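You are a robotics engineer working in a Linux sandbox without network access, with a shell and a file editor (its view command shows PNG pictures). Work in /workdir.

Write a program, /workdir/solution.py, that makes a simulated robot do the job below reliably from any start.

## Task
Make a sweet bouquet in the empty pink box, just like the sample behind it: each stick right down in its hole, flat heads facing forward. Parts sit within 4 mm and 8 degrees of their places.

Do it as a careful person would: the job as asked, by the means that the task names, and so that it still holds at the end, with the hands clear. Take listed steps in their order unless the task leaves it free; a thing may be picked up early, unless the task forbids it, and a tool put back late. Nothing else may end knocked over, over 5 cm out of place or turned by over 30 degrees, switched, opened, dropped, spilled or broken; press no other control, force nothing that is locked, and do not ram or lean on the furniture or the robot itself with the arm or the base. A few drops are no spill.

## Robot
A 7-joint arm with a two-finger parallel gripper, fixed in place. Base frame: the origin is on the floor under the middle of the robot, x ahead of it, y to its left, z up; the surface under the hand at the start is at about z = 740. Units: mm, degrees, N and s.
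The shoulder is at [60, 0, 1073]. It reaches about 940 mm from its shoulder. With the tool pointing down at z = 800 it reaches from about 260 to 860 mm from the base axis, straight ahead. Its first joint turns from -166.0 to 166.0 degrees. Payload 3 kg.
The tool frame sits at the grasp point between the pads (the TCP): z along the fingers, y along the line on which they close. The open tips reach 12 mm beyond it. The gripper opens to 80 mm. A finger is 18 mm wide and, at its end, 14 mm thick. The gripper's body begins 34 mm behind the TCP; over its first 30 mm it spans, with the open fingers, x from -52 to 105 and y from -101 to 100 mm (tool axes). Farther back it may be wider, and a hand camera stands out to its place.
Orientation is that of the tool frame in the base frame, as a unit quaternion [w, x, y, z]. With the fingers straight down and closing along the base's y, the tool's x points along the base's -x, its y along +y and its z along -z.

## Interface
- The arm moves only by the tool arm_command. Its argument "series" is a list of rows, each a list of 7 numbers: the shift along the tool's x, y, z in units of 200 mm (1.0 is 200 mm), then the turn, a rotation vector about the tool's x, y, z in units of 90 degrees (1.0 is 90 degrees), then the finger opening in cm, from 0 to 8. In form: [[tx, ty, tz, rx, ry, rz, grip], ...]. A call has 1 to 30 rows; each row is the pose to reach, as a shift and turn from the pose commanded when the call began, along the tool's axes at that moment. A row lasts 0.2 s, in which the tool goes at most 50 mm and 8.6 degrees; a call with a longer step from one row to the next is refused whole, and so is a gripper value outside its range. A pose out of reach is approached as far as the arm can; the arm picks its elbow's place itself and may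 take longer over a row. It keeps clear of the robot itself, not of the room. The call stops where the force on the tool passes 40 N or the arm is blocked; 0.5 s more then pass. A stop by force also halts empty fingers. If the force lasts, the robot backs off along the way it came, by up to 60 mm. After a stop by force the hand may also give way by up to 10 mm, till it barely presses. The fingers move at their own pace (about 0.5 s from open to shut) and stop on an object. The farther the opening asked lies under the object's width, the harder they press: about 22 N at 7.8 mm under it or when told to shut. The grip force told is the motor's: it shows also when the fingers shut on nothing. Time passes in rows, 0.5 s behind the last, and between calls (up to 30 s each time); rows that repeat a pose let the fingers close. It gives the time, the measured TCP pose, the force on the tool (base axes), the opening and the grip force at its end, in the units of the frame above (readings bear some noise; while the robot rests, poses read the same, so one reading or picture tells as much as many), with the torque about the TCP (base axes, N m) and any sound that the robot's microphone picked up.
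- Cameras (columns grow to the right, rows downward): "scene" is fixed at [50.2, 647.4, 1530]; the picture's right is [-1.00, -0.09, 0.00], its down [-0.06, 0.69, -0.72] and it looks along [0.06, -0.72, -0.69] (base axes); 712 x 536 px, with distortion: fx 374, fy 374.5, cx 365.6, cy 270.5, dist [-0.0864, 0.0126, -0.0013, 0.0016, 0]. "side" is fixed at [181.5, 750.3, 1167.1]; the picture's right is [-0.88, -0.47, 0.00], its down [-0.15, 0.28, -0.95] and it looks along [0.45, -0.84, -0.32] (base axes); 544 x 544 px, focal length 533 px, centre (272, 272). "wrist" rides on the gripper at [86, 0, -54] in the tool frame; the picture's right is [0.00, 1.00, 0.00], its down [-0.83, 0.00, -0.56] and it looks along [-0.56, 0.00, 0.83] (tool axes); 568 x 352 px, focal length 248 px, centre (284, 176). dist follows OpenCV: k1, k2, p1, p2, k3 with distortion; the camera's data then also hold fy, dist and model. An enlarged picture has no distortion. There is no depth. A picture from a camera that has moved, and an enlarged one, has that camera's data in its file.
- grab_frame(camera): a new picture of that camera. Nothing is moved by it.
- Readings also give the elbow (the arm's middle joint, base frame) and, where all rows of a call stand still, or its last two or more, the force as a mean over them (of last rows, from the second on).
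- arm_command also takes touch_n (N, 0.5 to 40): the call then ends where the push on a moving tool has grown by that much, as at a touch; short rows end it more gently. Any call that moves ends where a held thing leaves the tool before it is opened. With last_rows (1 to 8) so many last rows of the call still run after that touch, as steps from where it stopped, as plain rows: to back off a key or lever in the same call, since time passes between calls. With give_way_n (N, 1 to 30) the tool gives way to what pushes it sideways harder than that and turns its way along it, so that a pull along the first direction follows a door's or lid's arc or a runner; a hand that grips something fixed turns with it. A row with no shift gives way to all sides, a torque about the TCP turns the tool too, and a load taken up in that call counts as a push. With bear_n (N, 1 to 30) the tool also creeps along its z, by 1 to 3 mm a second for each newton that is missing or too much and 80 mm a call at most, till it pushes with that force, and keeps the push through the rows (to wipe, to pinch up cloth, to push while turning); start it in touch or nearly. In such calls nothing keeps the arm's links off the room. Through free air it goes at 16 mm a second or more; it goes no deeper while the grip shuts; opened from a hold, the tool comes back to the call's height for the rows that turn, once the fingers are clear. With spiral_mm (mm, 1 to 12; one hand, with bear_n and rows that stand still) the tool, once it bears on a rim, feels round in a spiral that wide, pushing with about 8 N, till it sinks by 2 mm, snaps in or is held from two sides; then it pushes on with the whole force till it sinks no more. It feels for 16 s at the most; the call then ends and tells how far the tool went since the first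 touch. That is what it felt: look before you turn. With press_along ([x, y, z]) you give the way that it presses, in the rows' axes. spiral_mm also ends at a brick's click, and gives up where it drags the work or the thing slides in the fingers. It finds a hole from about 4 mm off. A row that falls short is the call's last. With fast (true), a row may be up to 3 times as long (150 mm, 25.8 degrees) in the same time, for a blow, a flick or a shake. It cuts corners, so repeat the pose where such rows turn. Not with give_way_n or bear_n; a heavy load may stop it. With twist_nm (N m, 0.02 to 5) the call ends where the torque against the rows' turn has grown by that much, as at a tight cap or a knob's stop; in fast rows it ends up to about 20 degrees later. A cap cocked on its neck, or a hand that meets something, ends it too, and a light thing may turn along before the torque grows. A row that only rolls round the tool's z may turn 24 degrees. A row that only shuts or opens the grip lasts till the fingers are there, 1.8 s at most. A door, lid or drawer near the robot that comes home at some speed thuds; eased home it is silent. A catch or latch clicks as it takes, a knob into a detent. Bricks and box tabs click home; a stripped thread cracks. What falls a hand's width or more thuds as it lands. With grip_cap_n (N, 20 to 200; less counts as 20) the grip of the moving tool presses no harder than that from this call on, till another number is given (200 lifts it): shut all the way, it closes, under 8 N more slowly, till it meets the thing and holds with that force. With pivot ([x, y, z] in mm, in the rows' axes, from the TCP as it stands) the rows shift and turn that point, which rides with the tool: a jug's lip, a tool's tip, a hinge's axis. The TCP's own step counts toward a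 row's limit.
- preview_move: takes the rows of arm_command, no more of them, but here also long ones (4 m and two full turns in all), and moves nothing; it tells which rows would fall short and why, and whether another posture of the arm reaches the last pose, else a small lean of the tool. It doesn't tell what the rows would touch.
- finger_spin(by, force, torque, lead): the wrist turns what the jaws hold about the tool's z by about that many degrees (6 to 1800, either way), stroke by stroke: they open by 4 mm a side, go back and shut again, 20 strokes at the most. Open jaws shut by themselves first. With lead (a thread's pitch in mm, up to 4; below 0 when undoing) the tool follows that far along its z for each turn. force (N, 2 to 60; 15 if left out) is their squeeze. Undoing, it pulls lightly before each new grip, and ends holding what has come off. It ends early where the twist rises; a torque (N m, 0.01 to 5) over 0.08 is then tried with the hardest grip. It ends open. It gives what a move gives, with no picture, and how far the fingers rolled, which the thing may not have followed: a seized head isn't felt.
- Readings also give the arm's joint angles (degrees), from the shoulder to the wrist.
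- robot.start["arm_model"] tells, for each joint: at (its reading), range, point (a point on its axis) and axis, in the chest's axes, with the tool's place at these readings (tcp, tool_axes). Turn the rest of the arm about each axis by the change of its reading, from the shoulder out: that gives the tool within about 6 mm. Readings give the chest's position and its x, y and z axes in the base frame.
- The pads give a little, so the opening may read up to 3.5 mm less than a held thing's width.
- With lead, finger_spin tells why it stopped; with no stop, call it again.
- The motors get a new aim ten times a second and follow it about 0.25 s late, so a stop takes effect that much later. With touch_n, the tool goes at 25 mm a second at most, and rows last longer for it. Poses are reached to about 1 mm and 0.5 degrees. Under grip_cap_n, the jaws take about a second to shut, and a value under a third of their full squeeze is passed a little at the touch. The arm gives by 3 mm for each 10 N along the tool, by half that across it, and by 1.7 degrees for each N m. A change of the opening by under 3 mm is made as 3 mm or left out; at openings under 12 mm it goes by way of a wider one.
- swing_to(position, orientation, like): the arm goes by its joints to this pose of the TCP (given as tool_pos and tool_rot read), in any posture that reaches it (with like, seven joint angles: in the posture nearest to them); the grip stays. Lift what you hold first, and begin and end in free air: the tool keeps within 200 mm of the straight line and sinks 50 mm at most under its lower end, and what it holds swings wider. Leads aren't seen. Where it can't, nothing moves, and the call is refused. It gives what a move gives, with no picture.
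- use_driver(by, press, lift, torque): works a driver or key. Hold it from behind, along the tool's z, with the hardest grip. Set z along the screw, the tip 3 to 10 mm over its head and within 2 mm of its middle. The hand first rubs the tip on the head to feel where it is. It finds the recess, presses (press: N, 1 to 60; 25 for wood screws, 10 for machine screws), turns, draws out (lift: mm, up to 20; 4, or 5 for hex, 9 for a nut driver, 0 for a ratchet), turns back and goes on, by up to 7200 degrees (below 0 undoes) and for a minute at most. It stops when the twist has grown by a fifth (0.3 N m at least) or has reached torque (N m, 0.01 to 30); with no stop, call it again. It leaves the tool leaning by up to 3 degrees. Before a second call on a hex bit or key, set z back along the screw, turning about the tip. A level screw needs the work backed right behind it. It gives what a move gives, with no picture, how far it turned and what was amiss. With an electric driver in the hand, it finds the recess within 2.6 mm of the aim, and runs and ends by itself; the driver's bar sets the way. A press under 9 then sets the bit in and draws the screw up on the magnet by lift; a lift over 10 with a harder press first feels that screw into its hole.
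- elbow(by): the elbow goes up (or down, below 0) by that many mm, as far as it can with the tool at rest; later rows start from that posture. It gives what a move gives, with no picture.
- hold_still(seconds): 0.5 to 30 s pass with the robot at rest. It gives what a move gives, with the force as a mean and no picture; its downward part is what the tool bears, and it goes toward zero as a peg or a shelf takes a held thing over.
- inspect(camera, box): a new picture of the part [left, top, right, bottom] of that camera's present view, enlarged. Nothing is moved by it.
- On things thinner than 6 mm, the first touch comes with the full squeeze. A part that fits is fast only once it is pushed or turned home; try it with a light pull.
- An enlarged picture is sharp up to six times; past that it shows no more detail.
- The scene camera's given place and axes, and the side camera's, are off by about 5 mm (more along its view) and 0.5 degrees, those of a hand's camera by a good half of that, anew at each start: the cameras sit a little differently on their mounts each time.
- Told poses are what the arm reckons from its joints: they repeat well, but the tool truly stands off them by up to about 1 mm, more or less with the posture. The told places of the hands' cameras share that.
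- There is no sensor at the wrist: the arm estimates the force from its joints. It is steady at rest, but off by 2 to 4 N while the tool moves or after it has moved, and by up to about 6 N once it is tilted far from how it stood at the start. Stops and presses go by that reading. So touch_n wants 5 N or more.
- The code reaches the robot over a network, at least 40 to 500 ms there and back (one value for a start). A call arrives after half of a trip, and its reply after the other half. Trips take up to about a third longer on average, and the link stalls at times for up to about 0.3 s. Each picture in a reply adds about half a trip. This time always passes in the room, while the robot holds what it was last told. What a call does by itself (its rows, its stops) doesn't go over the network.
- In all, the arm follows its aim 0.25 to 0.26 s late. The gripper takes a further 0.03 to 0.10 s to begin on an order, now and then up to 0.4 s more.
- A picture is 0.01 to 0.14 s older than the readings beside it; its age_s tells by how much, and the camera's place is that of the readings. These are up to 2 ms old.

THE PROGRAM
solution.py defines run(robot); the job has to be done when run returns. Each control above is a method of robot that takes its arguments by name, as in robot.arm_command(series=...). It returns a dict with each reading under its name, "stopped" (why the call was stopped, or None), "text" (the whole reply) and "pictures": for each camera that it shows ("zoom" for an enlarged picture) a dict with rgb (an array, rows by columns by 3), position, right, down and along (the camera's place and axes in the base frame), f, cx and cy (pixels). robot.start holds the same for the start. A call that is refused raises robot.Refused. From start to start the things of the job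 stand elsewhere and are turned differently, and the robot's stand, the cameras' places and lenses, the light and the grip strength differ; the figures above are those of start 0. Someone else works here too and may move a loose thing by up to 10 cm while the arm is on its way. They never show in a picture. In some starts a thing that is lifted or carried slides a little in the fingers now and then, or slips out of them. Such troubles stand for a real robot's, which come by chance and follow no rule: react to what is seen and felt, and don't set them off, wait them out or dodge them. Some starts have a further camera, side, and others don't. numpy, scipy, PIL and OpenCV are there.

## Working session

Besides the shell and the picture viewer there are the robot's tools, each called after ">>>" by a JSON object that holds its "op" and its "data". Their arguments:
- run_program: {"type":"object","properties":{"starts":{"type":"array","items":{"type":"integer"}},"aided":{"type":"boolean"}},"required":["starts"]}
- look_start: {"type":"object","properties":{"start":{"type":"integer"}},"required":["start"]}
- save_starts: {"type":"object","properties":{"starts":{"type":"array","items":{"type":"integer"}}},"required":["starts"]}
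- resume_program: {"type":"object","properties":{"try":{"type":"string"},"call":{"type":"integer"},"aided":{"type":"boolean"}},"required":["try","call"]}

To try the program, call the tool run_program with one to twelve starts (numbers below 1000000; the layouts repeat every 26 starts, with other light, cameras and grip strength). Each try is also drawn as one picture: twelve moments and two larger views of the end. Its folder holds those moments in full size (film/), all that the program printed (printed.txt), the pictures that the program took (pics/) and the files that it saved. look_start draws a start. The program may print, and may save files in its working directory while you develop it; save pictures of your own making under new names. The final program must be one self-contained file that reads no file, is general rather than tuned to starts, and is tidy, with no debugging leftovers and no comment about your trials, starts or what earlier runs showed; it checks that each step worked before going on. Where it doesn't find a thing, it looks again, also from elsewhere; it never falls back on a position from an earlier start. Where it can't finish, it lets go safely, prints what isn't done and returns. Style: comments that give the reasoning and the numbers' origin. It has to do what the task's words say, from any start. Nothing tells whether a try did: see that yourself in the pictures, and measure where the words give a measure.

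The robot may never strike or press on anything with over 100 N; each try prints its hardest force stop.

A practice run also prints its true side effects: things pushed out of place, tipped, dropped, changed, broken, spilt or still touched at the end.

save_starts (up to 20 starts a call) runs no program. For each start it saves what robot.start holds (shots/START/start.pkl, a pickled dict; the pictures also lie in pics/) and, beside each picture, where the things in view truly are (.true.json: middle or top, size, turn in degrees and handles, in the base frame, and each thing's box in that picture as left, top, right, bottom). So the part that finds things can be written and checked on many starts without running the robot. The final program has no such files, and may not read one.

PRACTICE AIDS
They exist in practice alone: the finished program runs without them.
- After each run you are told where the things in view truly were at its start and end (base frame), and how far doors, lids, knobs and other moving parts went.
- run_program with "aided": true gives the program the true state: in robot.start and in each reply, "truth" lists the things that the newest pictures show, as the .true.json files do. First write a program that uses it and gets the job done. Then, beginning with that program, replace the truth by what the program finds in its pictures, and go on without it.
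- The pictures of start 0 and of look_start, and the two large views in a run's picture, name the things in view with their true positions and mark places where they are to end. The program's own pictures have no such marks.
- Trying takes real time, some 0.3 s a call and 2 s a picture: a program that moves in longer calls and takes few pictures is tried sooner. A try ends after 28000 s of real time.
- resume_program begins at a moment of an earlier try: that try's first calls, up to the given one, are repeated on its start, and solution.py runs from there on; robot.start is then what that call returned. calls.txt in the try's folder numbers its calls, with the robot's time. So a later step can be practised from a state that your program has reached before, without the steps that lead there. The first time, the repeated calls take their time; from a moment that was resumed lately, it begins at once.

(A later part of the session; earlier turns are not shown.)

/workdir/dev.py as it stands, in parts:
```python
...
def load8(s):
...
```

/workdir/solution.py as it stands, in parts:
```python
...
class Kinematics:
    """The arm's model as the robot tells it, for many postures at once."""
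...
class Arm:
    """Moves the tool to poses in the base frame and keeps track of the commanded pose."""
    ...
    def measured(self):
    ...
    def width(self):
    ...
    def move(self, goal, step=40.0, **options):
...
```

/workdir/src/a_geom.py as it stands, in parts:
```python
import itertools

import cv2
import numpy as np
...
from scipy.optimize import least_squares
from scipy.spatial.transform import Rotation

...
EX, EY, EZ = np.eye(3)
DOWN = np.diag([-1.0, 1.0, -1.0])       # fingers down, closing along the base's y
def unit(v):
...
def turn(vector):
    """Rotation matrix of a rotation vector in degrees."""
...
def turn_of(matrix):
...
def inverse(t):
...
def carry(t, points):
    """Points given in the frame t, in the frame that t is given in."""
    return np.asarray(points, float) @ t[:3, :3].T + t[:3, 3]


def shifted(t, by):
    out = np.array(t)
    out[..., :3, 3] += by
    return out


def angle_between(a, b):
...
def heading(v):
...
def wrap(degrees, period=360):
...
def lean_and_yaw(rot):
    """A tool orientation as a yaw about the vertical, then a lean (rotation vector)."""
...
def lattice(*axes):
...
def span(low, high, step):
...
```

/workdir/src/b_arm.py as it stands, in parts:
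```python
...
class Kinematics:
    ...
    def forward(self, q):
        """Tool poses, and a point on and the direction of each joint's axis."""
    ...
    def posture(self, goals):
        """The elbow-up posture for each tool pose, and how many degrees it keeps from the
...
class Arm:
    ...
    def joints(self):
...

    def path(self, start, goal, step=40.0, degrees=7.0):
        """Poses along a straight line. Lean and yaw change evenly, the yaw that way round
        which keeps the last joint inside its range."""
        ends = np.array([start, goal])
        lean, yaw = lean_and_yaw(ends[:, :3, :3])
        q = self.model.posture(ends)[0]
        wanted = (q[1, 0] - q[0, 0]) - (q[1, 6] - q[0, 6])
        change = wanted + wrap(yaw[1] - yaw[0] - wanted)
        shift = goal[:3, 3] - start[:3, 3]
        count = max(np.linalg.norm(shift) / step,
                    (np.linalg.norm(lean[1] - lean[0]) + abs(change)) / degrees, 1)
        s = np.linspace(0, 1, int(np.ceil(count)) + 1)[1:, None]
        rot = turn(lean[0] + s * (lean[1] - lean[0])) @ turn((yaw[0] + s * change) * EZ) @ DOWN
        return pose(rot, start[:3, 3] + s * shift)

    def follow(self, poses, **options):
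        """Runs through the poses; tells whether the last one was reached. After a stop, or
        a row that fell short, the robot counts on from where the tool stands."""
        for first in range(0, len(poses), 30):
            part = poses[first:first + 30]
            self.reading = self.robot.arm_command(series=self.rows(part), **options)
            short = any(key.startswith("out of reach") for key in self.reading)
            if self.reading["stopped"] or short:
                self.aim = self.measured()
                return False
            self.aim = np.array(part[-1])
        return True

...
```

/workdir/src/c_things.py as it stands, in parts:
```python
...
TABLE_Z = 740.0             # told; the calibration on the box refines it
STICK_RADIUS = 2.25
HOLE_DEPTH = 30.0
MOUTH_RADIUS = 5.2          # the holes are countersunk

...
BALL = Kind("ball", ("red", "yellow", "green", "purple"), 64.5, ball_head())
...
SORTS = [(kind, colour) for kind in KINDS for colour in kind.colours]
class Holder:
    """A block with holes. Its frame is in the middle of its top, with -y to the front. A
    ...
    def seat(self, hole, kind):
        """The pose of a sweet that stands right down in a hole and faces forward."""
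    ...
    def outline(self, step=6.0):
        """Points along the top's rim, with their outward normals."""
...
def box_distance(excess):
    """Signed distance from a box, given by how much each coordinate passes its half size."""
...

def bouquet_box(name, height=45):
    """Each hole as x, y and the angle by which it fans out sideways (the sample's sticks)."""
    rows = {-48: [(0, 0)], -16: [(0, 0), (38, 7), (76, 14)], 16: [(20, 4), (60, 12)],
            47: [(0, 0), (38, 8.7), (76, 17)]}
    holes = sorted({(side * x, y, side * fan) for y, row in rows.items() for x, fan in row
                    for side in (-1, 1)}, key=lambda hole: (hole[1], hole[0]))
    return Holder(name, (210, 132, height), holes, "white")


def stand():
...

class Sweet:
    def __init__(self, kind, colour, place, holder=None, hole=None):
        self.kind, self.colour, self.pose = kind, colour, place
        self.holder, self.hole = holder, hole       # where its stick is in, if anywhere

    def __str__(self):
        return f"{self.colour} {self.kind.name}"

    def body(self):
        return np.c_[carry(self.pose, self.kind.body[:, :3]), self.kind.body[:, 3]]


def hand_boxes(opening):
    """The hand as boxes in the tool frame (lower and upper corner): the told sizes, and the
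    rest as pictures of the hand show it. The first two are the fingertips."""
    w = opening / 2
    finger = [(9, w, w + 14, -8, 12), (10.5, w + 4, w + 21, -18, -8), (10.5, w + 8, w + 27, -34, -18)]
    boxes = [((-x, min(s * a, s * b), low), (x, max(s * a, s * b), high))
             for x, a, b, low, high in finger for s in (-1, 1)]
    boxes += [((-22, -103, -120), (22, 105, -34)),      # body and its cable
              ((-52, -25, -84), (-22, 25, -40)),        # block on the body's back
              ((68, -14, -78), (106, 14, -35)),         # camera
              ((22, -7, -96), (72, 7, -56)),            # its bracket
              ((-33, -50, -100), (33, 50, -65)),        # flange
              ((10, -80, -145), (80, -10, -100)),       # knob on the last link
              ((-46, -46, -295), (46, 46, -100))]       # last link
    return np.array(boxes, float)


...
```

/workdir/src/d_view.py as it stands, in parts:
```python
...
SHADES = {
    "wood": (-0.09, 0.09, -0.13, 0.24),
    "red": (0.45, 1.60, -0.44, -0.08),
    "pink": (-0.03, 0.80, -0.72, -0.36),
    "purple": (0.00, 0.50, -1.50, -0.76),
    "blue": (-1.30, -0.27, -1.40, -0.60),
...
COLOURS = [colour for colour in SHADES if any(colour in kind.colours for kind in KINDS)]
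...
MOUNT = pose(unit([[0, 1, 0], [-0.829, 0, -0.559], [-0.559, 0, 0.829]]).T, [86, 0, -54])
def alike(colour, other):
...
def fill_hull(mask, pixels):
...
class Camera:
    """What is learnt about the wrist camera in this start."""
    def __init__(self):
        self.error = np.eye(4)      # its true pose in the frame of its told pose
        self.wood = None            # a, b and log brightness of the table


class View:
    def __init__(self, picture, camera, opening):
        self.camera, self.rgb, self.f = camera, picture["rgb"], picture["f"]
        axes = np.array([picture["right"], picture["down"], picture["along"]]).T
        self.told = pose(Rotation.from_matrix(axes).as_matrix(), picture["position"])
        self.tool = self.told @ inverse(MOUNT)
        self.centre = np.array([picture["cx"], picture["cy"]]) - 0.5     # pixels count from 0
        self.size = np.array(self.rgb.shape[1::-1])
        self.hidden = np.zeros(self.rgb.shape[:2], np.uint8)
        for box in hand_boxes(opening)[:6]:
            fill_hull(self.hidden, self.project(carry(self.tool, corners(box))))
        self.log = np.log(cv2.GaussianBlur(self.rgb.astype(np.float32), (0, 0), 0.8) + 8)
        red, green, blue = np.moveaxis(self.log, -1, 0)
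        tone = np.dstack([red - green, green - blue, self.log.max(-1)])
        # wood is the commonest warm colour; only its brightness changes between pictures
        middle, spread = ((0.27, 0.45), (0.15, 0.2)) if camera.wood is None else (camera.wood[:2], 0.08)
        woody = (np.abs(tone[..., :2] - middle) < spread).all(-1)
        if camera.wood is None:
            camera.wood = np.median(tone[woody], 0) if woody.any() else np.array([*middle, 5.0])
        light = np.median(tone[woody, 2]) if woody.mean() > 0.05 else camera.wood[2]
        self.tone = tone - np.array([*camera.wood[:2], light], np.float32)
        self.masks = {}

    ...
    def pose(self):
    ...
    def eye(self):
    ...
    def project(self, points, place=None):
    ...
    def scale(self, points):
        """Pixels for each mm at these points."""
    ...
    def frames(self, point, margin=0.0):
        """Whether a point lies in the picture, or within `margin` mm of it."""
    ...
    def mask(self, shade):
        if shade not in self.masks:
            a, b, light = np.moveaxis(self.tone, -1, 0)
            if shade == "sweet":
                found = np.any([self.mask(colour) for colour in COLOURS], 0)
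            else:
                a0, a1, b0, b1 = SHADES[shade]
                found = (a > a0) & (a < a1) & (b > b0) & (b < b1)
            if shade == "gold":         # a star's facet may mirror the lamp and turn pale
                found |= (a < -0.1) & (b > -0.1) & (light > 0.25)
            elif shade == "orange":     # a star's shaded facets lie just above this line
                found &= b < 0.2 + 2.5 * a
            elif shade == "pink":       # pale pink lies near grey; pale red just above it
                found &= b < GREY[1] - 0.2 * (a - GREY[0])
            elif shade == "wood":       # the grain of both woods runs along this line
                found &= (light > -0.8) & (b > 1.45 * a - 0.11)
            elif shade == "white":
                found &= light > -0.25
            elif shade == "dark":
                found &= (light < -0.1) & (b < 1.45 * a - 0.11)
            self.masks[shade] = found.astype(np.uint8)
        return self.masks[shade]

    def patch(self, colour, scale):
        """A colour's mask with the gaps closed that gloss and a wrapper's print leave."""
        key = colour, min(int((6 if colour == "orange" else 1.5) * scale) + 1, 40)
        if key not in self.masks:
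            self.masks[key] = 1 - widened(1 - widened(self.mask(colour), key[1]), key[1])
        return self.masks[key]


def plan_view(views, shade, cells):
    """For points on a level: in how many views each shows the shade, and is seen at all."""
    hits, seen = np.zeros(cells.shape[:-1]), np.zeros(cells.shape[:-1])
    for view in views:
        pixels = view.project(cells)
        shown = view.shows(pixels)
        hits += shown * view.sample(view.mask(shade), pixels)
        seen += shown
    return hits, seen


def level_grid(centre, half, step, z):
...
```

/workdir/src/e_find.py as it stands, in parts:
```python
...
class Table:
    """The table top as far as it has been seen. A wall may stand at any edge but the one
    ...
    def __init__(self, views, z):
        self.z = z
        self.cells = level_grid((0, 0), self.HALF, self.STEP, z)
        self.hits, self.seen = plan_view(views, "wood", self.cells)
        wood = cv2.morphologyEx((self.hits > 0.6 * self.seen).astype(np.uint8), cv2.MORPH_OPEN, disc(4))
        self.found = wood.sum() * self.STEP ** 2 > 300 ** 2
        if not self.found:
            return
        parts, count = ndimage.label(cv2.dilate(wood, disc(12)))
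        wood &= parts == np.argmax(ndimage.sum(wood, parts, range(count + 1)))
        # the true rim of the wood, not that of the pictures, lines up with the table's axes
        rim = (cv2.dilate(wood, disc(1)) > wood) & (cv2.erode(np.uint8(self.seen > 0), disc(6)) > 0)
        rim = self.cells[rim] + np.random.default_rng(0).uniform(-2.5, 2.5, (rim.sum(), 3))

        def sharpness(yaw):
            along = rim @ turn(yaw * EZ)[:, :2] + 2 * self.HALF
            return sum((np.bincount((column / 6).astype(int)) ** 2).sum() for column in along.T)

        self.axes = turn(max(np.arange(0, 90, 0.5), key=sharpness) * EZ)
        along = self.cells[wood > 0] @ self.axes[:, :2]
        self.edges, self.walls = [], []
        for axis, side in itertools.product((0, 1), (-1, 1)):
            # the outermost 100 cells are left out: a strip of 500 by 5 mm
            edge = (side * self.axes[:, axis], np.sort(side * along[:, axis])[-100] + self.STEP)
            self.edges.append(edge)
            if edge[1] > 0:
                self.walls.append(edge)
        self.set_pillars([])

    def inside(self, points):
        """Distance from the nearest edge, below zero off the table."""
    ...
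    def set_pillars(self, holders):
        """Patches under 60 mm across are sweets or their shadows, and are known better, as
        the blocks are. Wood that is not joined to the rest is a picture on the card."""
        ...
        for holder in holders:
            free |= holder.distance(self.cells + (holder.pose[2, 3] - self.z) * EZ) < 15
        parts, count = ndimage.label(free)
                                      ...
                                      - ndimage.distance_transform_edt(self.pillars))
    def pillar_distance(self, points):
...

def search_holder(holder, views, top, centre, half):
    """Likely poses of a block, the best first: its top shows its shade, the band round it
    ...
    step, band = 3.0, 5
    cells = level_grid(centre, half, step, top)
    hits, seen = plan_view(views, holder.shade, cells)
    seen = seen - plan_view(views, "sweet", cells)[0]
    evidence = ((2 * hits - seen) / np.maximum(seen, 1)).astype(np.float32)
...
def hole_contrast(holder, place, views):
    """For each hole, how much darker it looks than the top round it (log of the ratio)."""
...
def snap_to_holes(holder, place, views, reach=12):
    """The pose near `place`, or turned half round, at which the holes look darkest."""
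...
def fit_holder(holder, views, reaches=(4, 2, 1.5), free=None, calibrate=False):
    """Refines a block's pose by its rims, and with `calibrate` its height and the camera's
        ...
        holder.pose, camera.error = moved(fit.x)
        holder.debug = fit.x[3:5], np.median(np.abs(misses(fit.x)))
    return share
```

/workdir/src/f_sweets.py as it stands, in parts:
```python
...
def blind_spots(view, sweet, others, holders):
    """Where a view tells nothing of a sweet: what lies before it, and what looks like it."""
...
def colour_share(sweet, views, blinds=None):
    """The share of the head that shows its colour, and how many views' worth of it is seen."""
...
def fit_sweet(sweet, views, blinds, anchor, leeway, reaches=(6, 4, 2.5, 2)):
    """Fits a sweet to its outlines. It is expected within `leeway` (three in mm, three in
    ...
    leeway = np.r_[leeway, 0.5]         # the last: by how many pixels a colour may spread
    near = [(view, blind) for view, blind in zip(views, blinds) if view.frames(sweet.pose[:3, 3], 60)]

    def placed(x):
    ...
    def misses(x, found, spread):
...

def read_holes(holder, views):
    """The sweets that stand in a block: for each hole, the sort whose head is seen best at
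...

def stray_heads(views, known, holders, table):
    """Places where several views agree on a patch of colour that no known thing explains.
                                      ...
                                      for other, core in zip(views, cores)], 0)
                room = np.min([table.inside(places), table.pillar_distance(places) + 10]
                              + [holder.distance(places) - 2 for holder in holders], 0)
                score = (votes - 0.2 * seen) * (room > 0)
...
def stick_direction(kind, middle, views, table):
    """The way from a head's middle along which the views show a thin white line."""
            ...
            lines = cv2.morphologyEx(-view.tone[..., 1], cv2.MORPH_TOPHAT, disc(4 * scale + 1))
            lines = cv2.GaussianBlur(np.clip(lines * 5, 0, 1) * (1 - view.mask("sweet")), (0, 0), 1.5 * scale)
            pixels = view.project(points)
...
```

```bash
cd /workdir && python3 - <<'E'
p='/workdir/src/a_geom.py'; s=open(p).read()
s=s.replace("from scipy.spatial.transform","from scipy.spatial import cKDTree\nfrom scipy.spatial.transform")
s=s.replace('''    """Points given in the frame t, in the frame that t is given in."""
    return np.asarray(points, float) @ t[:3, :3].T + t[:3, 3]
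''','''    """Points given in the frame t (or in each of a stack), in the frame that t is given in."""
    origin = t[:3, 3] if t.ndim == 2 else t[:, None, :3, 3]
    return np.asarray(points, float) @ np.swapaxes(t[..., :3, :3], -1, -2) + origin
''')
s=s.replace('''    out = np.array(t)
    out[..., :3, 3] += by
    return out
''','''    return pose(t[..., :3, :3], t[..., :3, 3] + by)


def backed(tool, by):
    """A tool pose drawn back along its fingers."""
    return shifted(tool, -by * tool[..., :3, 2])


def frame_of(z, y, origin=(0, 0, 0)):
    """The frame with this z axis whose y axis is nearest to the given one."""
    z, x = np.broadcast_arrays(unit(z), unit(np.cross(y, z)))
    return pose(np.stack([x, np.cross(z, x), z], -1), origin)
''')
open(p,'w').write(s)

p='/workdir/src/b_arm.py'; s=open(p).read()
i=s.index('    def path(self'); j=s.index('    def follow(')
s=s[:i]+'''    def path(self, start, goal, step=40.0, degrees=7.0):
        """Poses along a straight line, eased at both ends. Lean and yaw change evenly, the
        yaw that way round which keeps the last joint inside its range."""
        ends = np.array([start, goal])
        lean, yaw = lean_and_yaw(ends[:, :3, :3])
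        change = wrap(yaw[1] - yaw[0])
        shift = goal[:3, 3] - start[:3, 3]
        if np.abs(turn_of(start[:3, :3].T @ goal[:3, :3])).max() > 5 or np.linalg.norm(shift) > 80:
            q = self.model.posture(ends)[0]
            wanted = (q[1, 0] - q[0, 0]) - (q[1, 6] - q[0, 6])
            change = wanted + wrap(change - wanted)
        count = max(np.linalg.norm(shift) / step, (np.linalg.norm(lean[1] - lean[0]) + abs(change)) / degrees)
        ramp = np.arange(np.ceil(count) + 2) + 1
        s = np.cumsum(np.minimum(np.minimum(ramp, ramp[::-1]), 3))[:, None]
        s = s / s[-1]
        rot = turn(lean[0] + s * (lean[1] - lean[0])) @ turn((yaw[0] + s * change) * EZ) @ DOWN
        return pose(rot, start[:3, 3] + s * shift)

'''+s[j:]
open(p,'w').write(s)

p='/workdir/src/c_things.py'; s=open(p).read()
i=s.index('def hand_boxes')
s=s[:i]+'''# The hand as boxes in the tool frame (lower and upper corner): the told sizes, and the rest
# as pictures of the hand show it. A finger's y counts from its pad.
FINGER = np.array([((-9, 0, -8), (9, 14, 12)),
                   ((-10.5, 4, -18), (10.5, 21, -8)),
                   ((-10.5, 8, -34), (10.5, 27, -18))], float)
PALM = np.array([((-22, -103, -120), (22, 105, -34)),       # body and its cable
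                 ((-52, -25, -84), (-22, 25, -40)),         # block on the body's back
                 ((68, -14, -78), (106, 14, -35)),          # camera
                 ((22, -7, -96), (72, 7, -56)),             # its bracket
                 ((-33, -50, -100), (33, 50, -65)),         # flange
                 ((10, -80, -145), (80, -10, -100))], float)    # knob on the last link


def box_points(boxes, step):
    """Points over boxes, their corners among them."""
    return np.vstack([lattice(*[span(*ends, step) for ends in box.T]) for box in boxes])
'''
open(p,'w').write(s)
p='/workdir/src/d_view.py'; s=open(p).read()
s=s.replace('''        for box in hand_boxes(opening)[:6]:
            fill_hull(self.hidden, self.project(carry(self.tool, corners(box))))
''','''        for box, side in itertools.product(FINGER, (-1, 1)):
            corners = (box_points([box], 99) + opening / 2 * EY) * (1, side, 1)
            fill_hull(self.hidden, self.project(carry(self.tool, corners)))
''')
open(p,'w').write(s)
E
cat > src/g_room.py <<'E'


# ---------------------------------------------------------------- keeping clear

FAR = 25.0          # more room than this counts for nothing
NEED = 2.0          # room at the work: about 1 mm each for the arm and for what it has seen
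FINGER_POINTS, PALM_POINTS = box_points(FINGER, 99), box_points(PALM, 45)
LAST_LINK = np.array([0, 0, -1.0]) * np.array([[140], [175], [210], [245]])


class Obstacles:
    """What the arm has to keep clear of. Rooms are in mm, for stacks of poses. Fingertips
    may come 2 mm nearer to a level top than to anything else, since its height is known
    best; the rest of the hand stays 3 mm farther off, the arm's links by their thickness."""

    def __init__(self, model, table, holders, sweets):
        self.model, self.table, self.holders = model, table, holders
        rims = [carry(holder.pose, holder.outline(4)[0]) for holder in holders]
        self.balls = np.vstack([[0, 0, 0, 0]] + [sweet.body() for sweet in sweets]
                               + [np.c_[rim, np.zeros(len(rim))] for rim in rims])
        self.tree = cKDTree(self.balls[:, :3])

    def to_solids(self, points):
        """Distance from the table, the walls, the pillars and the blocks."""
        room = np.minimum(points[..., 2] - self.table.z, self.table.distance(points))
        for holder in self.holders:
            near = np.abs(points - holder.pose[:3, 3]).max(-1) < 240
            near &= points[..., 2] < holder.pose[2, 3] + 4 * FAR
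            room[near] = np.minimum(room[near], holder.distance(points[near]))
        return room

    def to_balls(self, points, limit=FAR):
        distance, index = self.tree.query(points, distance_upper_bound=limit + STICK_RADIUS)
        return np.minimum(distance - self.balls[index % len(self.balls), 3], limit)

    def to_all(self, points, limit=FAR):
        return np.minimum(self.to_solids(points), self.to_balls(points, limit))

    def hand_room(self, tools, openings):
        openings = np.broadcast_to(openings, len(tools))
        finger = FINGER_POINTS + openings[:, None, None] / 2 * EY
        fingers = carry(tools, np.concatenate([finger, finger * (1, -1, 1)], 1))
        room = np.minimum(self.to_solids(fingers).min(1) + 2, self.to_solids(carry(tools, PALM_POINTS)).min(1) - 3)
        return np.minimum(room, hand_to_balls(tools, openings, self.balls))

    def arm_room(self, tools):
        """The links as balls; -1 also where the pose is within 4 degrees of a joint's limit."""
        q, slack = self.model.posture(tools)
        _, points, axes = self.model.forward(q)
        elbow, wrist = points[:, 3], points[:, 5]
        links = np.stack([wrist + 45 * axes[:, 5], wrist - 45 * axes[:, 5]]
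                         + [wrist + s * (elbow - wrist) for s in (0.25, 0.5, 0.75, 1)], 1)
        room = np.minimum(self.to_all(links, 80 + FAR).min(1) - 80,
                          self.to_all(carry(tools, LAST_LINK), 56 + FAR).min(1) - 56)
        return np.where(slack > 4, room, -1), q

    def sweet_room(self, kind, places):
        return (self.to_all(carry(places, kind.body[:, :3])) - kind.body[:, 3]).min(1)

    def in_sight(self, target, eyes):
        """Whether the lines from a target to the eyes are free, but for the first 35 mm."""
        lines = target + unit(eyes - target)[:, None] * np.arange(35, 260, 8)[:, None]
        return self.to_all(lines).min(1) > 6


def hand_to_balls(tools, openings, balls):
    room = np.full(len(tools), FAR)
    low, high = tools[:, :3, 3].min(0) - 200, tools[:, :3, 3].max(0) + 200
    balls = balls[((balls[:, :3] > low) & (balls[:, :3] < high)).all(1)]
    local = carry(inverse(tools), balls[:, :3])
    which, ball = np.nonzero(((local > PALM[:, 0].min(0) - FAR) & (local < (106 + FAR, 105 + FAR, 12 + FAR))).all(-1))
    local = local[which, ball]
    from_pad = np.c_[local[:, 0], np.abs(local[:, 1]) - openings[which] / 2, local[:, 2]]
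    for points, boxes, margin in ((from_pad, FINGER, 0), (local, PALM, 3)):
        for box in boxes:
            distance = box_distance(np.abs(points - box.mean(0)) - (box[1] - box[0]) / 2)
            np.minimum.at(room, which, distance - balls[ball, 3] - margin)
    return room


class Load:
    """A sweet in the hand, with its pose in the tool frame."""

    def __init__(self, sweet, grip):
        self.sweet, self.grip = sweet, grip


def stations_above(tool):
    """A pose and poses higher up, also nearer to the base and more upright, as reach and
    walls may ask for."""
    inward = -unit(tool[:3, 3] * (1, 1, 0))
    lean, _ = lean_and_yaw(tool[:3, :3])
    found = [tool]
    for height, (way, share) in itertools.product((930, 1000, 1080, 1150), ((0, 0), (70, 0.3), (180, 0.7))):
        if height > tool[2, 3] - way / 3:
            place = (*(tool[:3, 3] + way * inward)[:2], max(height, tool[2, 3]))
            found.append(pose(turn(-share * lean) @ tool[:3, :3], place))
    return np.array(found)


def find_way(arm, obstacles, start, goal, opening, load=None):
    """The shortest clear way from pose to pose, over a station above each end. Gives the
    poses to go to, one after the other, or None."""
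    def rooms(tools):
        room, q = obstacles.arm_room(tools)
        room = np.minimum(room, obstacles.hand_room(tools, opening))
        if load:
            room = np.minimum(room, obstacles.sweet_room(load.sweet.kind, tools @ load.grip))
        return room, q

    ends = np.array([start, goal])
    at_ends = np.minimum(rooms(ends)[0] - 1, NEED)

    def clear(tools):
        """The room asked for grows to 12 mm away from the ends, where the arm goes faster."""
        room, q = rooms(tools)
        moved = np.linalg.norm(carry(tools, 100 * np.eye(3))[:, None] - carry(ends, 100 * np.eye(3)), axis=-1).max(-1)
        return room >= np.minimum((at_ends + 0.12 * moved).min(1), 12), q

    checked = {}

    def leg_clear(a, b):
        key = a.tobytes() + b.tobytes()
        if key not in checked:
            good, q = clear(arm.path(a, b, step=10, degrees=3.5))
            checked[key] = good.all() and np.abs(np.diff(q, axis=0)).max() < 25
        return checked[key]

    def length(way):
        return sum(np.linalg.norm((b - a)[:3, 3]) + 30 * np.any(a != b) for a, b in zip(way, way[1:]))

    outs, ins = ([tools[0], *tools[1:][clear(tools[1:])[0]]] if len(tools) > 1 else tools
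                 for tools in map(stations_above, ends))
    for way in sorted(([start, a, b, goal] for a in outs for b in ins), key=length):
        legs = [(a, b) for a, b in zip(way, way[1:]) if np.any(a != b)]
        if all(leg_clear(*leg) for leg in legs[:1] + legs[:0:-1]):
            return [b for _, b in legs]
    return None


def view_poses(arm, obstacles, target, distance, wanted, opening):
    """Tool poses from which the camera looks at a target, as nearly as can be from the
    wanted direction; the best first. The target lies 6 degrees off the picture's middle,
    away from the fingers."""
    aside = unit(np.cross(wanted, (0.3, 0.9, 0.1)))
    offs = [(0, 0)] + list(itertools.product((14, 28, 42), range(0, 360, 45)))
    ways = np.array([turn(about * wanted) @ turn(off * aside) @ wanted for off, about in offs])
    ways = ways[ways[:, 2] > 0.55]
    rolls = pose(turn(np.arange(0, 360, 20)[:, None] * EZ) @ turn(-6 * EX))
    tools = (frame_of(-ways, (0.3, 0.9, 0), target + distance * ways)[:, None] @ rolls @ inverse(MOUNT)).reshape(-1, 4, 4)
    cost = np.repeat(angle_between(ways, wanted) + 25 * ~obstacles.in_sight(target, target + distance * ways), len(rolls))
    lean = angle_between(tools[:, :3, 2], -EZ)
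    room, q = obstacles.arm_room(tools)
    cost += 0.5 * np.maximum(lean - 30, 0) + 0.06 * np.abs(q - arm.joints()).max(1)
    good = (lean < 55) & (np.minimum(room, obstacles.hand_room(tools, opening)) > 15)
    return tools[good][np.argsort(cost[good])]
E
```

```text
(no output)
```

```bash
cd /workdir && python3 - <<'E'
p='/workdir/src/f_sweets.py'; s=open(p).read()
i=s.index('def read_holes'); j=s.index('def stray_heads')
s=s[:i]+'''def search_sample(sample, views, top):
    """The sample's sweets hide its top, so it is found by them: as the pose that has the
    most heads over its holes, at the height of whichever kind."""
    step, half = 4.0, 1200.0
    maps = []
    for kind in KINDS:
        cells = level_grid((0, 0), half, step, top + kind.reach - HOLE_DEPTH)
        hits, seen = plan_view(views, kind.colours, cells)
        maps.append(ndimage.gaussian_filter(hits / (seen + 1), 1.5))
    middle = cells[np.unravel_index(ndimage.gaussian_filter(sum(maps) ** 3, 15).argmax(), hits.shape)]
    places = (*middle[:2], top) + lattice(span(-80, 80, step), span(-80, 80, step), [0])
    best = (0, None)
    for yaw in range(0, 360, 3):
        sample.pose = pose(turn(yaw * EZ))
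        heads = [np.array([sample.seat(hole, kind)[:2, 3] for hole in range(len(sample.holes))]) for kind in KINDS]
        index = [np.clip(np.rint((places[:, None, :2] + head + half) / step), 0, len(hits) - 1).astype(int)
                 for head in heads]
        score = np.max([image[at[..., 1], at[..., 0]] for image, at in zip(maps, index)], 0).sum(1)
        if score.max() > best[0]:
            best = (score.max(), shifted(sample.pose, places[score.argmax()]))
    sample.pose = best[1] if best[0] > 3 else None      # a clear head counts about 0.7


'''+s[j:]
s=s.replace('''                room = np.min([table.inside(places), table.pillar_distance(places) + 10]
''','''                room = np.min([table.inside(places), table.pillar_distance(places) + 10,
                               REACH - np.linalg.norm(places[:, :2], axis=1)]
''')
s=s.replace('''    near = [(view, blind) for view, blind in zip(views, blinds) if view.frames(sweet.pose[:3, 3], 60)]
''','''    near = list(zip(views, blinds))
''')
open(p,'w').write(s)
p='/workdir/src/d_view.py'; s=open(p).read()
s=s.replace('''def plan_view(views, shade, cells):
    """For points on a level: in how many views each shows the shade, and is seen at all."""''','''def plan_view(views, shades, cells):
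    """For points on a level: in how many views each shows one of the shades, and is seen at all."""''')
s=s.replace('''view.sample(view.mask(shade), pixels)
        seen''','''view.sample(view.any_of(shades), pixels)
        seen''')
s=s.replace('''            if shade == "sweet":
                found = np.any([self.mask(colour) for colour in COLOURS], 0)
            else:
                a0, a1, b0, b1 = SHADES[shade]
                found = (a > a0) & (a < a1) & (b > b0) & (b < b1)
''','''            a0, a1, b0, b1 = SHADES[shade]
            found = (a > a0) & (a < a1) & (b > b0) & (b < b1)
''')
s=s.replace('''    def patch(self''','''    def any_of(self, shades):
        return np.max([self.mask(shade) for shade in shades], 0)

    def patch(self''')
open(p,'w').write(s)
for f in ('e_find','f_sweets'):
    p=f'/workdir/src/{f}.py'; s=open(p).read()
    s=s.replace('plan_view(views, "wood",','plan_view(views, ["wood"],').replace('plan_view(views, holder.shade,','plan_view(views, [holder.shade],').replace('plan_view(views, "sweet",','plan_view(views, COLOURS,').replace('view.mask("sweet")','view.any_of(COLOURS)')
    s=s.replace('''        holder.debug = fit.x[3:5], np.median(np.abs(misses(fit.x)))\n''','')
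    s=s.replace('''            free |= holder.distance(self.cells + (holder.pose[2, 3] - self.z) * EZ) < 15''','''            free |= holder.distance(self.cells + (holder.pose[2, 3] - self.z) * EZ) < 20''')
    open(p,'w').write(s)
p='/workdir/src/c_things.py'; s=open(p).read()
s=s.replace('''STICK_RADIUS = 2.25''','''REACH = 1020.0              # from the base's axis; nothing farther off can be fetched
STICK_RADIUS = 2.25''')
s=s.replace('def bouquet_box(name, height=45):','def bouquet_box(name):').replace('(210, 132, height)','(210, 132, 45)')
s=s.replace('''class Sweet:''','''def plinth(sample):
    block = Holder("plinth", (236, 158, PLINTH_HEIGHT), [], "wood")
    block.pose = shifted(sample.pose, -sample.size[2] * EZ)
    return block


class Sweet:''')
s=s.replace('''MOUTH_RADIUS = 5.2 ''','''PLINTH_HEIGHT = 34.0        # the sample stands on one
MOUTH_RADIUS = 5.2 ''')
open(p,'w').write(s)
E
cat > src/h_scene.py <<'E'


# ---------------------------------------------------------------- what is known of the scene

class Scene:
    """The table and the things on it, as the pictures have shown them so far."""

    def __init__(self, model):
        self.model, self.table = model, None
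        self.box, self.sample, self.stands = bouquet_box("box"), bouquet_box("sample"), []
        self.sweets = []        # those of the kit, wherever they are
        self.pattern = []       # those of the sample

    def holders(self):
        found = [holder for holder in (self.box, *self.stands, self.sample) if holder.pose is not None]
        return found + [plinth(self.sample)] if self.sample.pose is not None else found

    def obstacles(self, without=(), also=()):
        sweets = [sweet for sweet in (*self.sweets, *self.pattern, *also) if sweet not in without]
        return Obstacles(self.model, self.table, self.holders(), sweets)

    def free_holes(self, holder):
        taken = {sweet.hole for sweet in self.sweets + self.pattern if sweet.holder is holder}
        return [hole for hole in range(len(holder.holes)) if hole not in taken]

    def refit_holder(self, holder, views, reaches=(4, 2, 1.5), **options):
        """Fits a block anew, with the sweets in it; leaves it as it was if it does not fit."""
        before = holder.pose
        if fit_holder(holder, views, reaches, self.free_holes(holder), **options) < 0.25:
            holder.pose = before
            return False
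        for sweet in self.sweets:
            if sweet.holder is holder:
                sweet.pose = holder.pose @ inverse(before) @ sweet.pose
        return True

    def find_box(self, views):
        """Other white patches (the card, the sample) have no holes: the box's are 0.2 to 0.5 darker."""
        places = [snap_to_holes(self.box, place, views)
                  for place in search_holder(self.box, views, self.table.z + self.box.size[2])]
        contrasts = [np.percentile(hole_contrast(self.box, place, views), 70) for place in places]
        self.box.pose = places[int(np.argmax(contrasts))] if max(contrasts, default=0) > 0.1 else None
        if self.box.pose is not None and not self.refit_holder(self.box, views, (8, 4, 2)):
            self.box.pose = None

    def find_stands(self, views):
        for place in search_holder(stand(), views, self.table.z + stand().size[2]):
            block = stand()
            block.pose = place
            apart = all(other.distance(place[:3, 3]) > 50 for other in self.holders())
            if apart and self.table.inside(place[:3, 3]) > 50 and self.refit_holder(block, views, (8, 4, 2, 1.5)):
                self.stands.append(block)

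    def clear_views(self, sweet, views):
        """The views that show the most of a sweet, eight at the most, and their blind spots."""
        rated = []
        for view in views:
            if view.frames(sweet.pose[:3, 3], 10):
                blind = blind_spots(view, sweet, self.sweets + self.pattern, self.holders())
                rated.append((colour_share(sweet, [view], [blind])[1] * view.scale(sweet.pose[:3, 3]), view, blind))
        rated = sorted(rated, key=lambda entry: -entry[0])[:8]
        return [entry[1] for entry in rated], [entry[2] for entry in rated]

    def lying_flat(self, sweet):
        """The pose near a sweet's in which it lies flat on the table or a block, if there is one."""
        middle, up = sweet.pose[:3, 3], sweet.pose[:3, 2]
        levels = [self.table.z] + [holder.pose[2, 3] for holder in self.holders()]
        gaps = np.array(levels) + sweet.kind.half[1] - middle[2]
        gap = gaps[np.abs(gaps).argmin()]
        if abs(gap) < 3 and sweet.kind is BALL:
            return shifted(sweet.pose, gap * EZ)
        if abs(gap) < 3 and abs(up[2]) < 0.04 and abs(sweet.pose[2, 1]) > 0.96:
            return frame_of(up * (1, 1, 0), sweet.pose[2, 1] * EZ, middle + gap * EZ)
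        return None

    def refit(self, sweet, views, blinds, loosely=False):
        """Fits a sweet within what its support leaves free. Gives how well it fits, from 0
        to 1 (true ones score over 0.3), or None if too little of it is in view."""
        if colour_share(sweet, views, blinds)[1] < 0.4:
            return None
        if sweet.holder:        # the fit is loose by 2 degrees, about the hole's middle
            anchor = sweet.holder.pose @ sweet.holder.holes[sweet.hole] @ pose(pos=-HOLE_DEPTH / 2 * EZ)
            outline, stick = fit_sweet(sweet, views, blinds, anchor, (0.7, 0.7, 1, 1.5, 1.5, 20))
            return outline * colour_share(sweet, views, blinds)[0]
        leeway = (10, 10, 10, 15, 15, 15) if loosely else (4, 4, 1, 1.5, 1.5, 5)
        outline, stick = fit_sweet(sweet, views, blinds, pose(pos=sweet.pose[:3, 3]), leeway)
        flat = self.lying_flat(sweet)
        if flat is not None:
            sweet.pose, tilt = flat, 2 if sweet.kind is BALL else 0.2
            fit_sweet(sweet, views, blinds, pose(pos=flat[:3, 3]), (4, 4, 0.1, tilt, tilt, 5), (2.5, 2))
        return outline * colour_share(sweet, views, blinds)[0] * min(1, 0.3 + stick)

    def rate(self, sweet, views):
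        """Fits a sweet that is only supposed so far, from other beginnings too if need be."""
        views, blinds = self.clear_views(sweet, views)
        slides = [] if sweet.holder else [pose(pos=side * sweet.kind.half[2] / 2 * EZ) for side in (-1, 1)]
        spins = [] if sweet.kind is BALL else [pose(turn(angle * EZ)) for angle in (-50, 50, 90)]
        best = (0, sweet.pose)
        for place in sweet.pose @ np.array([np.eye(4), *slides, *spins]):
            sweet.pose = place
            if best[0] < 0.45 and colour_share(sweet, views, blinds)[0] > 0.3:
                quality = self.refit(sweet, views, blinds, loosely=True) or 0
                best = max(best, (quality, sweet.pose), key=lambda entry: entry[0])
        sweet.pose = best[1]
        return best[0]

    def admit(self, supposed, views, into):
        """Takes up the supposed sweets that fit and have their place to themselves, best first."""
        def crowded(sweet):
            return any(np.linalg.norm((sweet.pose - other.pose)[:3, 3]) < (22 if alike(sweet.colour, other.colour) else 10)
                       or sweet.holder and (sweet.holder, sweet.hole) == (other.holder, other.hole)
                       for other in self.sweets + self.pattern)

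        rated = [(self.rate(sweet, views), sweet) for sweet in supposed if not crowded(sweet)]
        for quality, sweet in sorted(rated, key=lambda entry: -entry[0]):
            sweet.quality = quality
            if quality > 0.25 and not crowded(sweet):
                into.append(sweet)

    def read_holes(self, holder, views, into):
        """Supposes each sort in each free hole. Sweets that are known hide others, so it
        is done till nothing more turns up."""
        count = -1
        while count < len(into):
            count = len(into)
            supposed = [Sweet(kind, colour, holder.seat(hole, kind), holder, hole)
                        for hole in self.free_holes(holder) for kind, colour in SORTS]
            self.admit([sweet for sweet in supposed if colour_share(sweet, views)[0] > 0.2], views, into)

    def find_strays(self, views):
        heads = []
        for colour, middle in stray_heads(views, self.sweets + self.pattern, self.holders(), self.table):
            if all(other != colour or np.linalg.norm(middle - place) > 15 for other, place in heads):
                heads.append((colour, middle))
        supposed = [Sweet(kind, colour, frame_of(-stick_direction(kind, middle, views, self.table), EZ, middle))
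                    for colour, middle in heads for kind in KINDS if colour in kind.colours]
        self.admit(supposed, views, self.sweets)

    def find_sweets(self, views):
        """Keeps the known sweets that are still in their places and looks for the others."""
        for sweet in list(self.sweets):
            quality = self.refit(sweet, *self.clear_views(sweet, views))
            if quality is not None and quality < 0.2:
                self.sweets.remove(sweet)
        for _ in range(2):
            for holder in (self.box, *self.stands):
                self.read_holes(holder, views, self.sweets)
            self.find_strays(views)

    def lacking(self):
        """The sorts of the sample of which the kit has shown too few."""
        wanted, found = (Counter(str(sweet) for sweet in sweets) for sweets in (self.pattern, self.sweets))
        return list(wanted - found)


class Unfinished(Exception):
    """The job cannot be carried on."""


class Surprise(Exception):
    """Something is not as the scene has it."""


class Surveyor:
    """Takes the camera about and keeps the scene up to date."""

    def __init__(self, robot):
        self.robot, self.arm, self.camera = robot, Arm(robot), Camera()
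        self.scene = Scene(self.arm.model)

    def picture(self, target=None, width=None):
        """The wrist camera's whole view, or so many mm of it round a target."""
        if target is None:
            return View(self.robot.grab_frame(camera="wrist")["pictures"]["wrist"], self.camera, self.arm.width())
        whole = self.robot.start["pictures"]["wrist"]
        size = np.array(whole["rgb"].shape[1::-1])
        local = carry(inverse(self.arm.measured() @ MOUNT), target)
        half = size / 2 * np.clip(width * whole["f"] / local[2] / size[0], 1 / 6, 1)
        middle = np.clip((whole["cx"], whole["cy"]) + whole["f"] * local[:2] / local[2], half, size - half)
        box = np.rint(np.r_[middle - half, middle + half]).astype(int).tolist()
        return View(self.robot.inspect(camera="wrist", box=box)["pictures"]["zoom"], self.camera, self.arm.width())

    def travel(self, goal, obstacles, load=None):
        """Goes to a pose by a clear way; False if there is none."""
        way = find_way(self.arm, obstacles, self.arm.aim, goal, self.arm.opening, load)
        for station in way or []:
            if not self.arm.move(station):
                raise Surprise(f"the arm was stopped on its way ({self.arm.reading['stopped']})")
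        return way is not None

    def look(self, target, distance, direction=EZ, width=None):
        """A list with one view of the target, or with none if the camera cannot get there."""
        obstacles = self.scene.obstacles()
        for tool in view_poses(self.arm, obstacles, target, distance, unit(direction), self.arm.opening)[:12:3]:
            if self.travel(tool, obstacles):
                return [self.picture(target, width) if width else self.picture()]
        return []

    def look_round(self, target, distance, width, count, first=0, slant=30):
        """Views of a target from evenly spread sides."""
        bearings = heading(-target) + first + (np.arange(count) - (count - 1) / 2) * 360 / max(count, 3)
        return [view for bearing in bearings
                for view in self.look(target, distance, turn(bearing * EZ) @ turn(slant * EY) @ EZ, width)]

    def first_look(self):
        """Nothing is known of the room yet but that the way back toward the base is free. From
        there, three views of 98 degrees each, 50 apart, show the table and its walls."""
        views = [View(self.robot.start["pictures"]["wrist"], self.camera, self.arm.width())]
        outward = self.arm.aim[:3, 3] * (1, 1, 0)
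        place = 330 * unit(outward) + (TABLE_Z + 380) * EZ
        self.arm.move(pose(self.arm.aim[:3, :3], place))
        for aside in (-50, 0, 50):
            self.arm.move(pose(turn((heading(outward) + aside) * EZ) @ DOWN, place))
            views.append(self.picture())
        self.scene.table = Table(views, TABLE_Z)
        if not self.scene.table.found:
            raise Unfinished("the table was not found")
        return views

    def tour(self, attempt):
        """Views from above of the table within reach, every 190 mm; each attempt has its own
        places. From 430 mm the hand passes over all that is not yet known."""
        table, box = self.scene.table, self.scene.box
        steps = 190 * (np.arange(-6, 6) + 0.5 * (attempt % 2))
        targets = lattice(steps, steps + 63 * (attempt // 2), [0]) @ table.axes.T + table.z * EZ
        radius = np.linalg.norm(targets[:, :2], axis=1)
        wanted = (radius > 330) & (radius < 920) & (table.inside(targets) > 0) & (table.pillar_distance(targets) > -50)
        if box.pose is not None and attempt == 0:
            wanted &= np.linalg.norm(targets - box.pose[:3, 3], axis=1) < 540
        targets, views = list(targets[wanted]), []
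        while targets:
            target = targets.pop(int(np.argmin(np.linalg.norm(targets - self.arm.aim[:3, 3], axis=1))))
            views += self.look(target, 430)
        return views

    def calibrate(self, views):
        """The box's holes, seen from all sides, tell how the camera really sits."""
        box = self.scene.box
        close = self.look_round(box.pose[:3, 3], 290, 340, 4)
        if self.scene.refit_holder(box, views + close, (4, 2, 1.5, 1.5), calibrate=True):
            self.scene.table.z = box.pose[2, 3] - box.size[2]
        return close

    def read_sample(self, views):
        scene, sample = self.scene, self.scene.sample
        search_sample(sample, views, scene.table.z + PLINTH_HEIGHT + sample.size[2])
        if sample.pose is None:
            return []
        middle, close = carry(sample.pose, 50 * EZ), []
        for aside in (-25, 25):
            close += self.look(middle, 330, sample.pose[:3, :3] @ turn(aside * EY) @ (0, -0.6, 1), 420)
        scene.pattern.clear()
        scene.refit_holder(sample, views + close, (8, 4, 2))
        scene.read_holes(sample, views + close, scene.pattern)
        return close

    def survey(self):
        """Finds all that the job needs, looking again from elsewhere for what is lacking."""
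        scene = self.scene
        first = scene.table is None
        views = self.first_look() if first else []
        for attempt in range(4):
            if first and scene.box.pose is None:
                scene.find_box(views)
            views += self.tour(attempt)
            if first:
                scene.table = Table(views, scene.table.z)
            for holder in (scene.box, *scene.stands):
                if holder.pose is not None and not scene.refit_holder(holder, views, (6, 3, 1.5)):
                    holder.pose = None
            scene.stands = [block for block in scene.stands if block.pose is not None]
            scene.sweets = [sweet for sweet in scene.sweets if not sweet.holder or sweet.holder.pose is not None]
            if scene.box.pose is None:
                scene.find_box(views)
            if scene.box.pose is None:
                continue
            if not self.camera.calibrated:
                views += self.calibrate(views)
                self.camera.calibrated = True
            scene.find_stands(views)
            if first and (attempt or scene.free_holes(scene.sample)):
                views += self.read_sample(views)
            scene.table.set_pillars(scene.holders())
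            scene.find_sweets(views)
            for sweet in [sweet for sweet in scene.sweets if not sweet.holder and not sweet.seen_close]:
                middle = carry(sweet.pose, sweet.kind.tip / 3)
                views += self.look_round(middle, 250, 300, 2, 90 * attempt, 25)
                scene.refit(sweet, *scene.clear_views(sweet, views), loosely=True)
                sweet.seen_close = True
            if scene.lacking():
                scene.find_sweets(views)
            if not scene.lacking() and not scene.free_holes(scene.sample):
                return views
        if scene.box.pose is None or not scene.pattern:
            raise Unfinished("the empty box or the sample was not found")
        return views
E
python3 - <<'E'
p='/workdir/src/a_geom.py'; s=open(p).read()
s=s.replace("import itertools\n","import itertools\nfrom collections import Counter\n"); open(p,'w').write(s)
p='/workdir/src/d_view.py'; s=open(p).read()
s=s.replace("        self.wood = None ","        self.calibrated = False\n        self.wood = None "); open(p,'w').write(s)
p='/workdir/src/c_things.py'; s=open(p).read()
s=s.replace("if anywhere\n","if anywhere\n        self.seen_close = False\n"); open(p,'w').write(s)
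p='/workdir/src/e_find.py'; s=open(p).read()
s=s.replace("def search_holder(holder, views, top, centre, half):","def search_holder(holder, views, top):")
s=s.replace('''    cells = level_grid(centre, half, step, top)
    hits, seen = plan_view(views, [holder.shade], cells)
''','''    cells = level_grid(np.mean([view.tool[:2, 3] for view in views], 0), 810, step, top)
    hits, seen = plan_view(views, [holder.shade], cells)
''')
open(p,'w').write(s)
E
cat > exp_survey.py <<'E'

import pickle,time
def run(robot):
    t0=time.time()
    S=Surveyor(robot); pics=[]
    init=View.__init__
    def keep(self,picture,camera,opening):
        init(self,picture,camera,opening); pics.append((picture,opening))
    View.__init__=keep
    try:
        S.survey()
    except Exception as e:
        import traceback; print(traceback.format_exc()[-900:])
    sc=S.scene
    print('t',round(time.time()-t0),'pics',len(pics),'stands',len(sc.stands),'sweets',len(sc.sweets),'pattern',len(sc.pattern),sc.lacking())
    def H(h): return None if h is None else sc.holders().index(h)
    pickle.dump(dict(start=robot.start,pics=pics,error=S.camera.error,wood=S.camera.wood,z=sc.table.z,edges=sc.table.edges,pillars=sc.table.pillars,
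        holders=[(h.name,h.pose) for h in sc.holders()],sweets=[(s.kind.name,s.colour,s.pose,H(s.holder),s.hole,s.quality) for s in sc.sweets+sc.pattern],aim=S.arm.aim,reading=S.arm.reading),open('world.pkl','wb'))
E
cat > mk.sh <<'E'
#!/bin/bash
cd /workdir; cat src/*.py $1 > solution.py; python3 -m py_compile solution.py && wc -l solution.py
E
chmod +x mk.sh; cat > t.py <<'E'
from dev import *
for s in map(int,sys.argv[1:]):
    st,cam,vs=load8(s); t0=time.time(); T=[t0]
    sc=Scene(Kinematics(st)); sc.table=Table(vs,740); sc.find_box(vs); T.append(time.time())
    sc.refit_holder(sc.box,vs,calibrate=True); sc.find_stands(vs); T.append(time.time())
    search_sample(sc.sample,vs,819); T.append(time.time()); print(sc.refit_holder(sc.sample,vs,(8,4,2))); sc.read_holes(sc.sample,vs,sc.pattern); T.append(time.time())
    sc.table.set_pillars(sc.holders()); sc.find_sweets(vs); T.append(time.time())
    print(s,len(sc.stands),len(sc.pattern),len(sc.sweets),sc.lacking(),np.diff(T),np.round(sorted(x.quality for x in sc.sweets+sc.pattern)[:5],2).tolist())
    arm=Arm(type('R',(),dict(start=st))); ob=sc.obstacles(); t0=time.time()
    P=view_poses(arm,ob,sc.box.pose[:3,3],290,unit([-.5,0,1]),80); t1=time.time(); w=find_way(arm,ob,arm.aim,P[0],80); print(len(P),t1-t0,time.time()-t1,w and len(w))
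E
python3 t.py 0 1 2 3 7
```

```text
True
0 2 9 18 ['pink bow'] [1.3 0.8 1.  1.5 9.1] [0.28, 0.29, 0.4, 0.43, 0.44]
241 0.16118836402893066 0.042653799057006836 1
True
1 2 12 16 [] [1.6 0.9 1.  2.5 6.5] [0.27, 0.28, 0.41, 0.44, 0.46]
262 0.1665940284729004 0.0399327278137207 1
True
2 2 14 15 ['yellow ball'] [1.6 1.  1.  3.5 8.6] [0.28, 0.28, 0.34, 0.35, 0.38]
231 0.27503538131713867 0.04243111610412598 1
True
3 2 15 16 [] [1.7 1.2 1.  2.2 9.3] [0.46, 0.46, 0.48, 0.49, 0.57]
265 0.167158842086792 0.04107809066772461 1
True
7 2 15 17 [] [1.6 1.1 1.  2.9 8.1] [0.33, 0.36, 0.4, 0.4, 0.46]
259 0.1724998950958252 0.038819074630737305 1
```

```bash
cd /workdir && ./mk.sh exp_survey.py
```

```text
1445 solution.py
```

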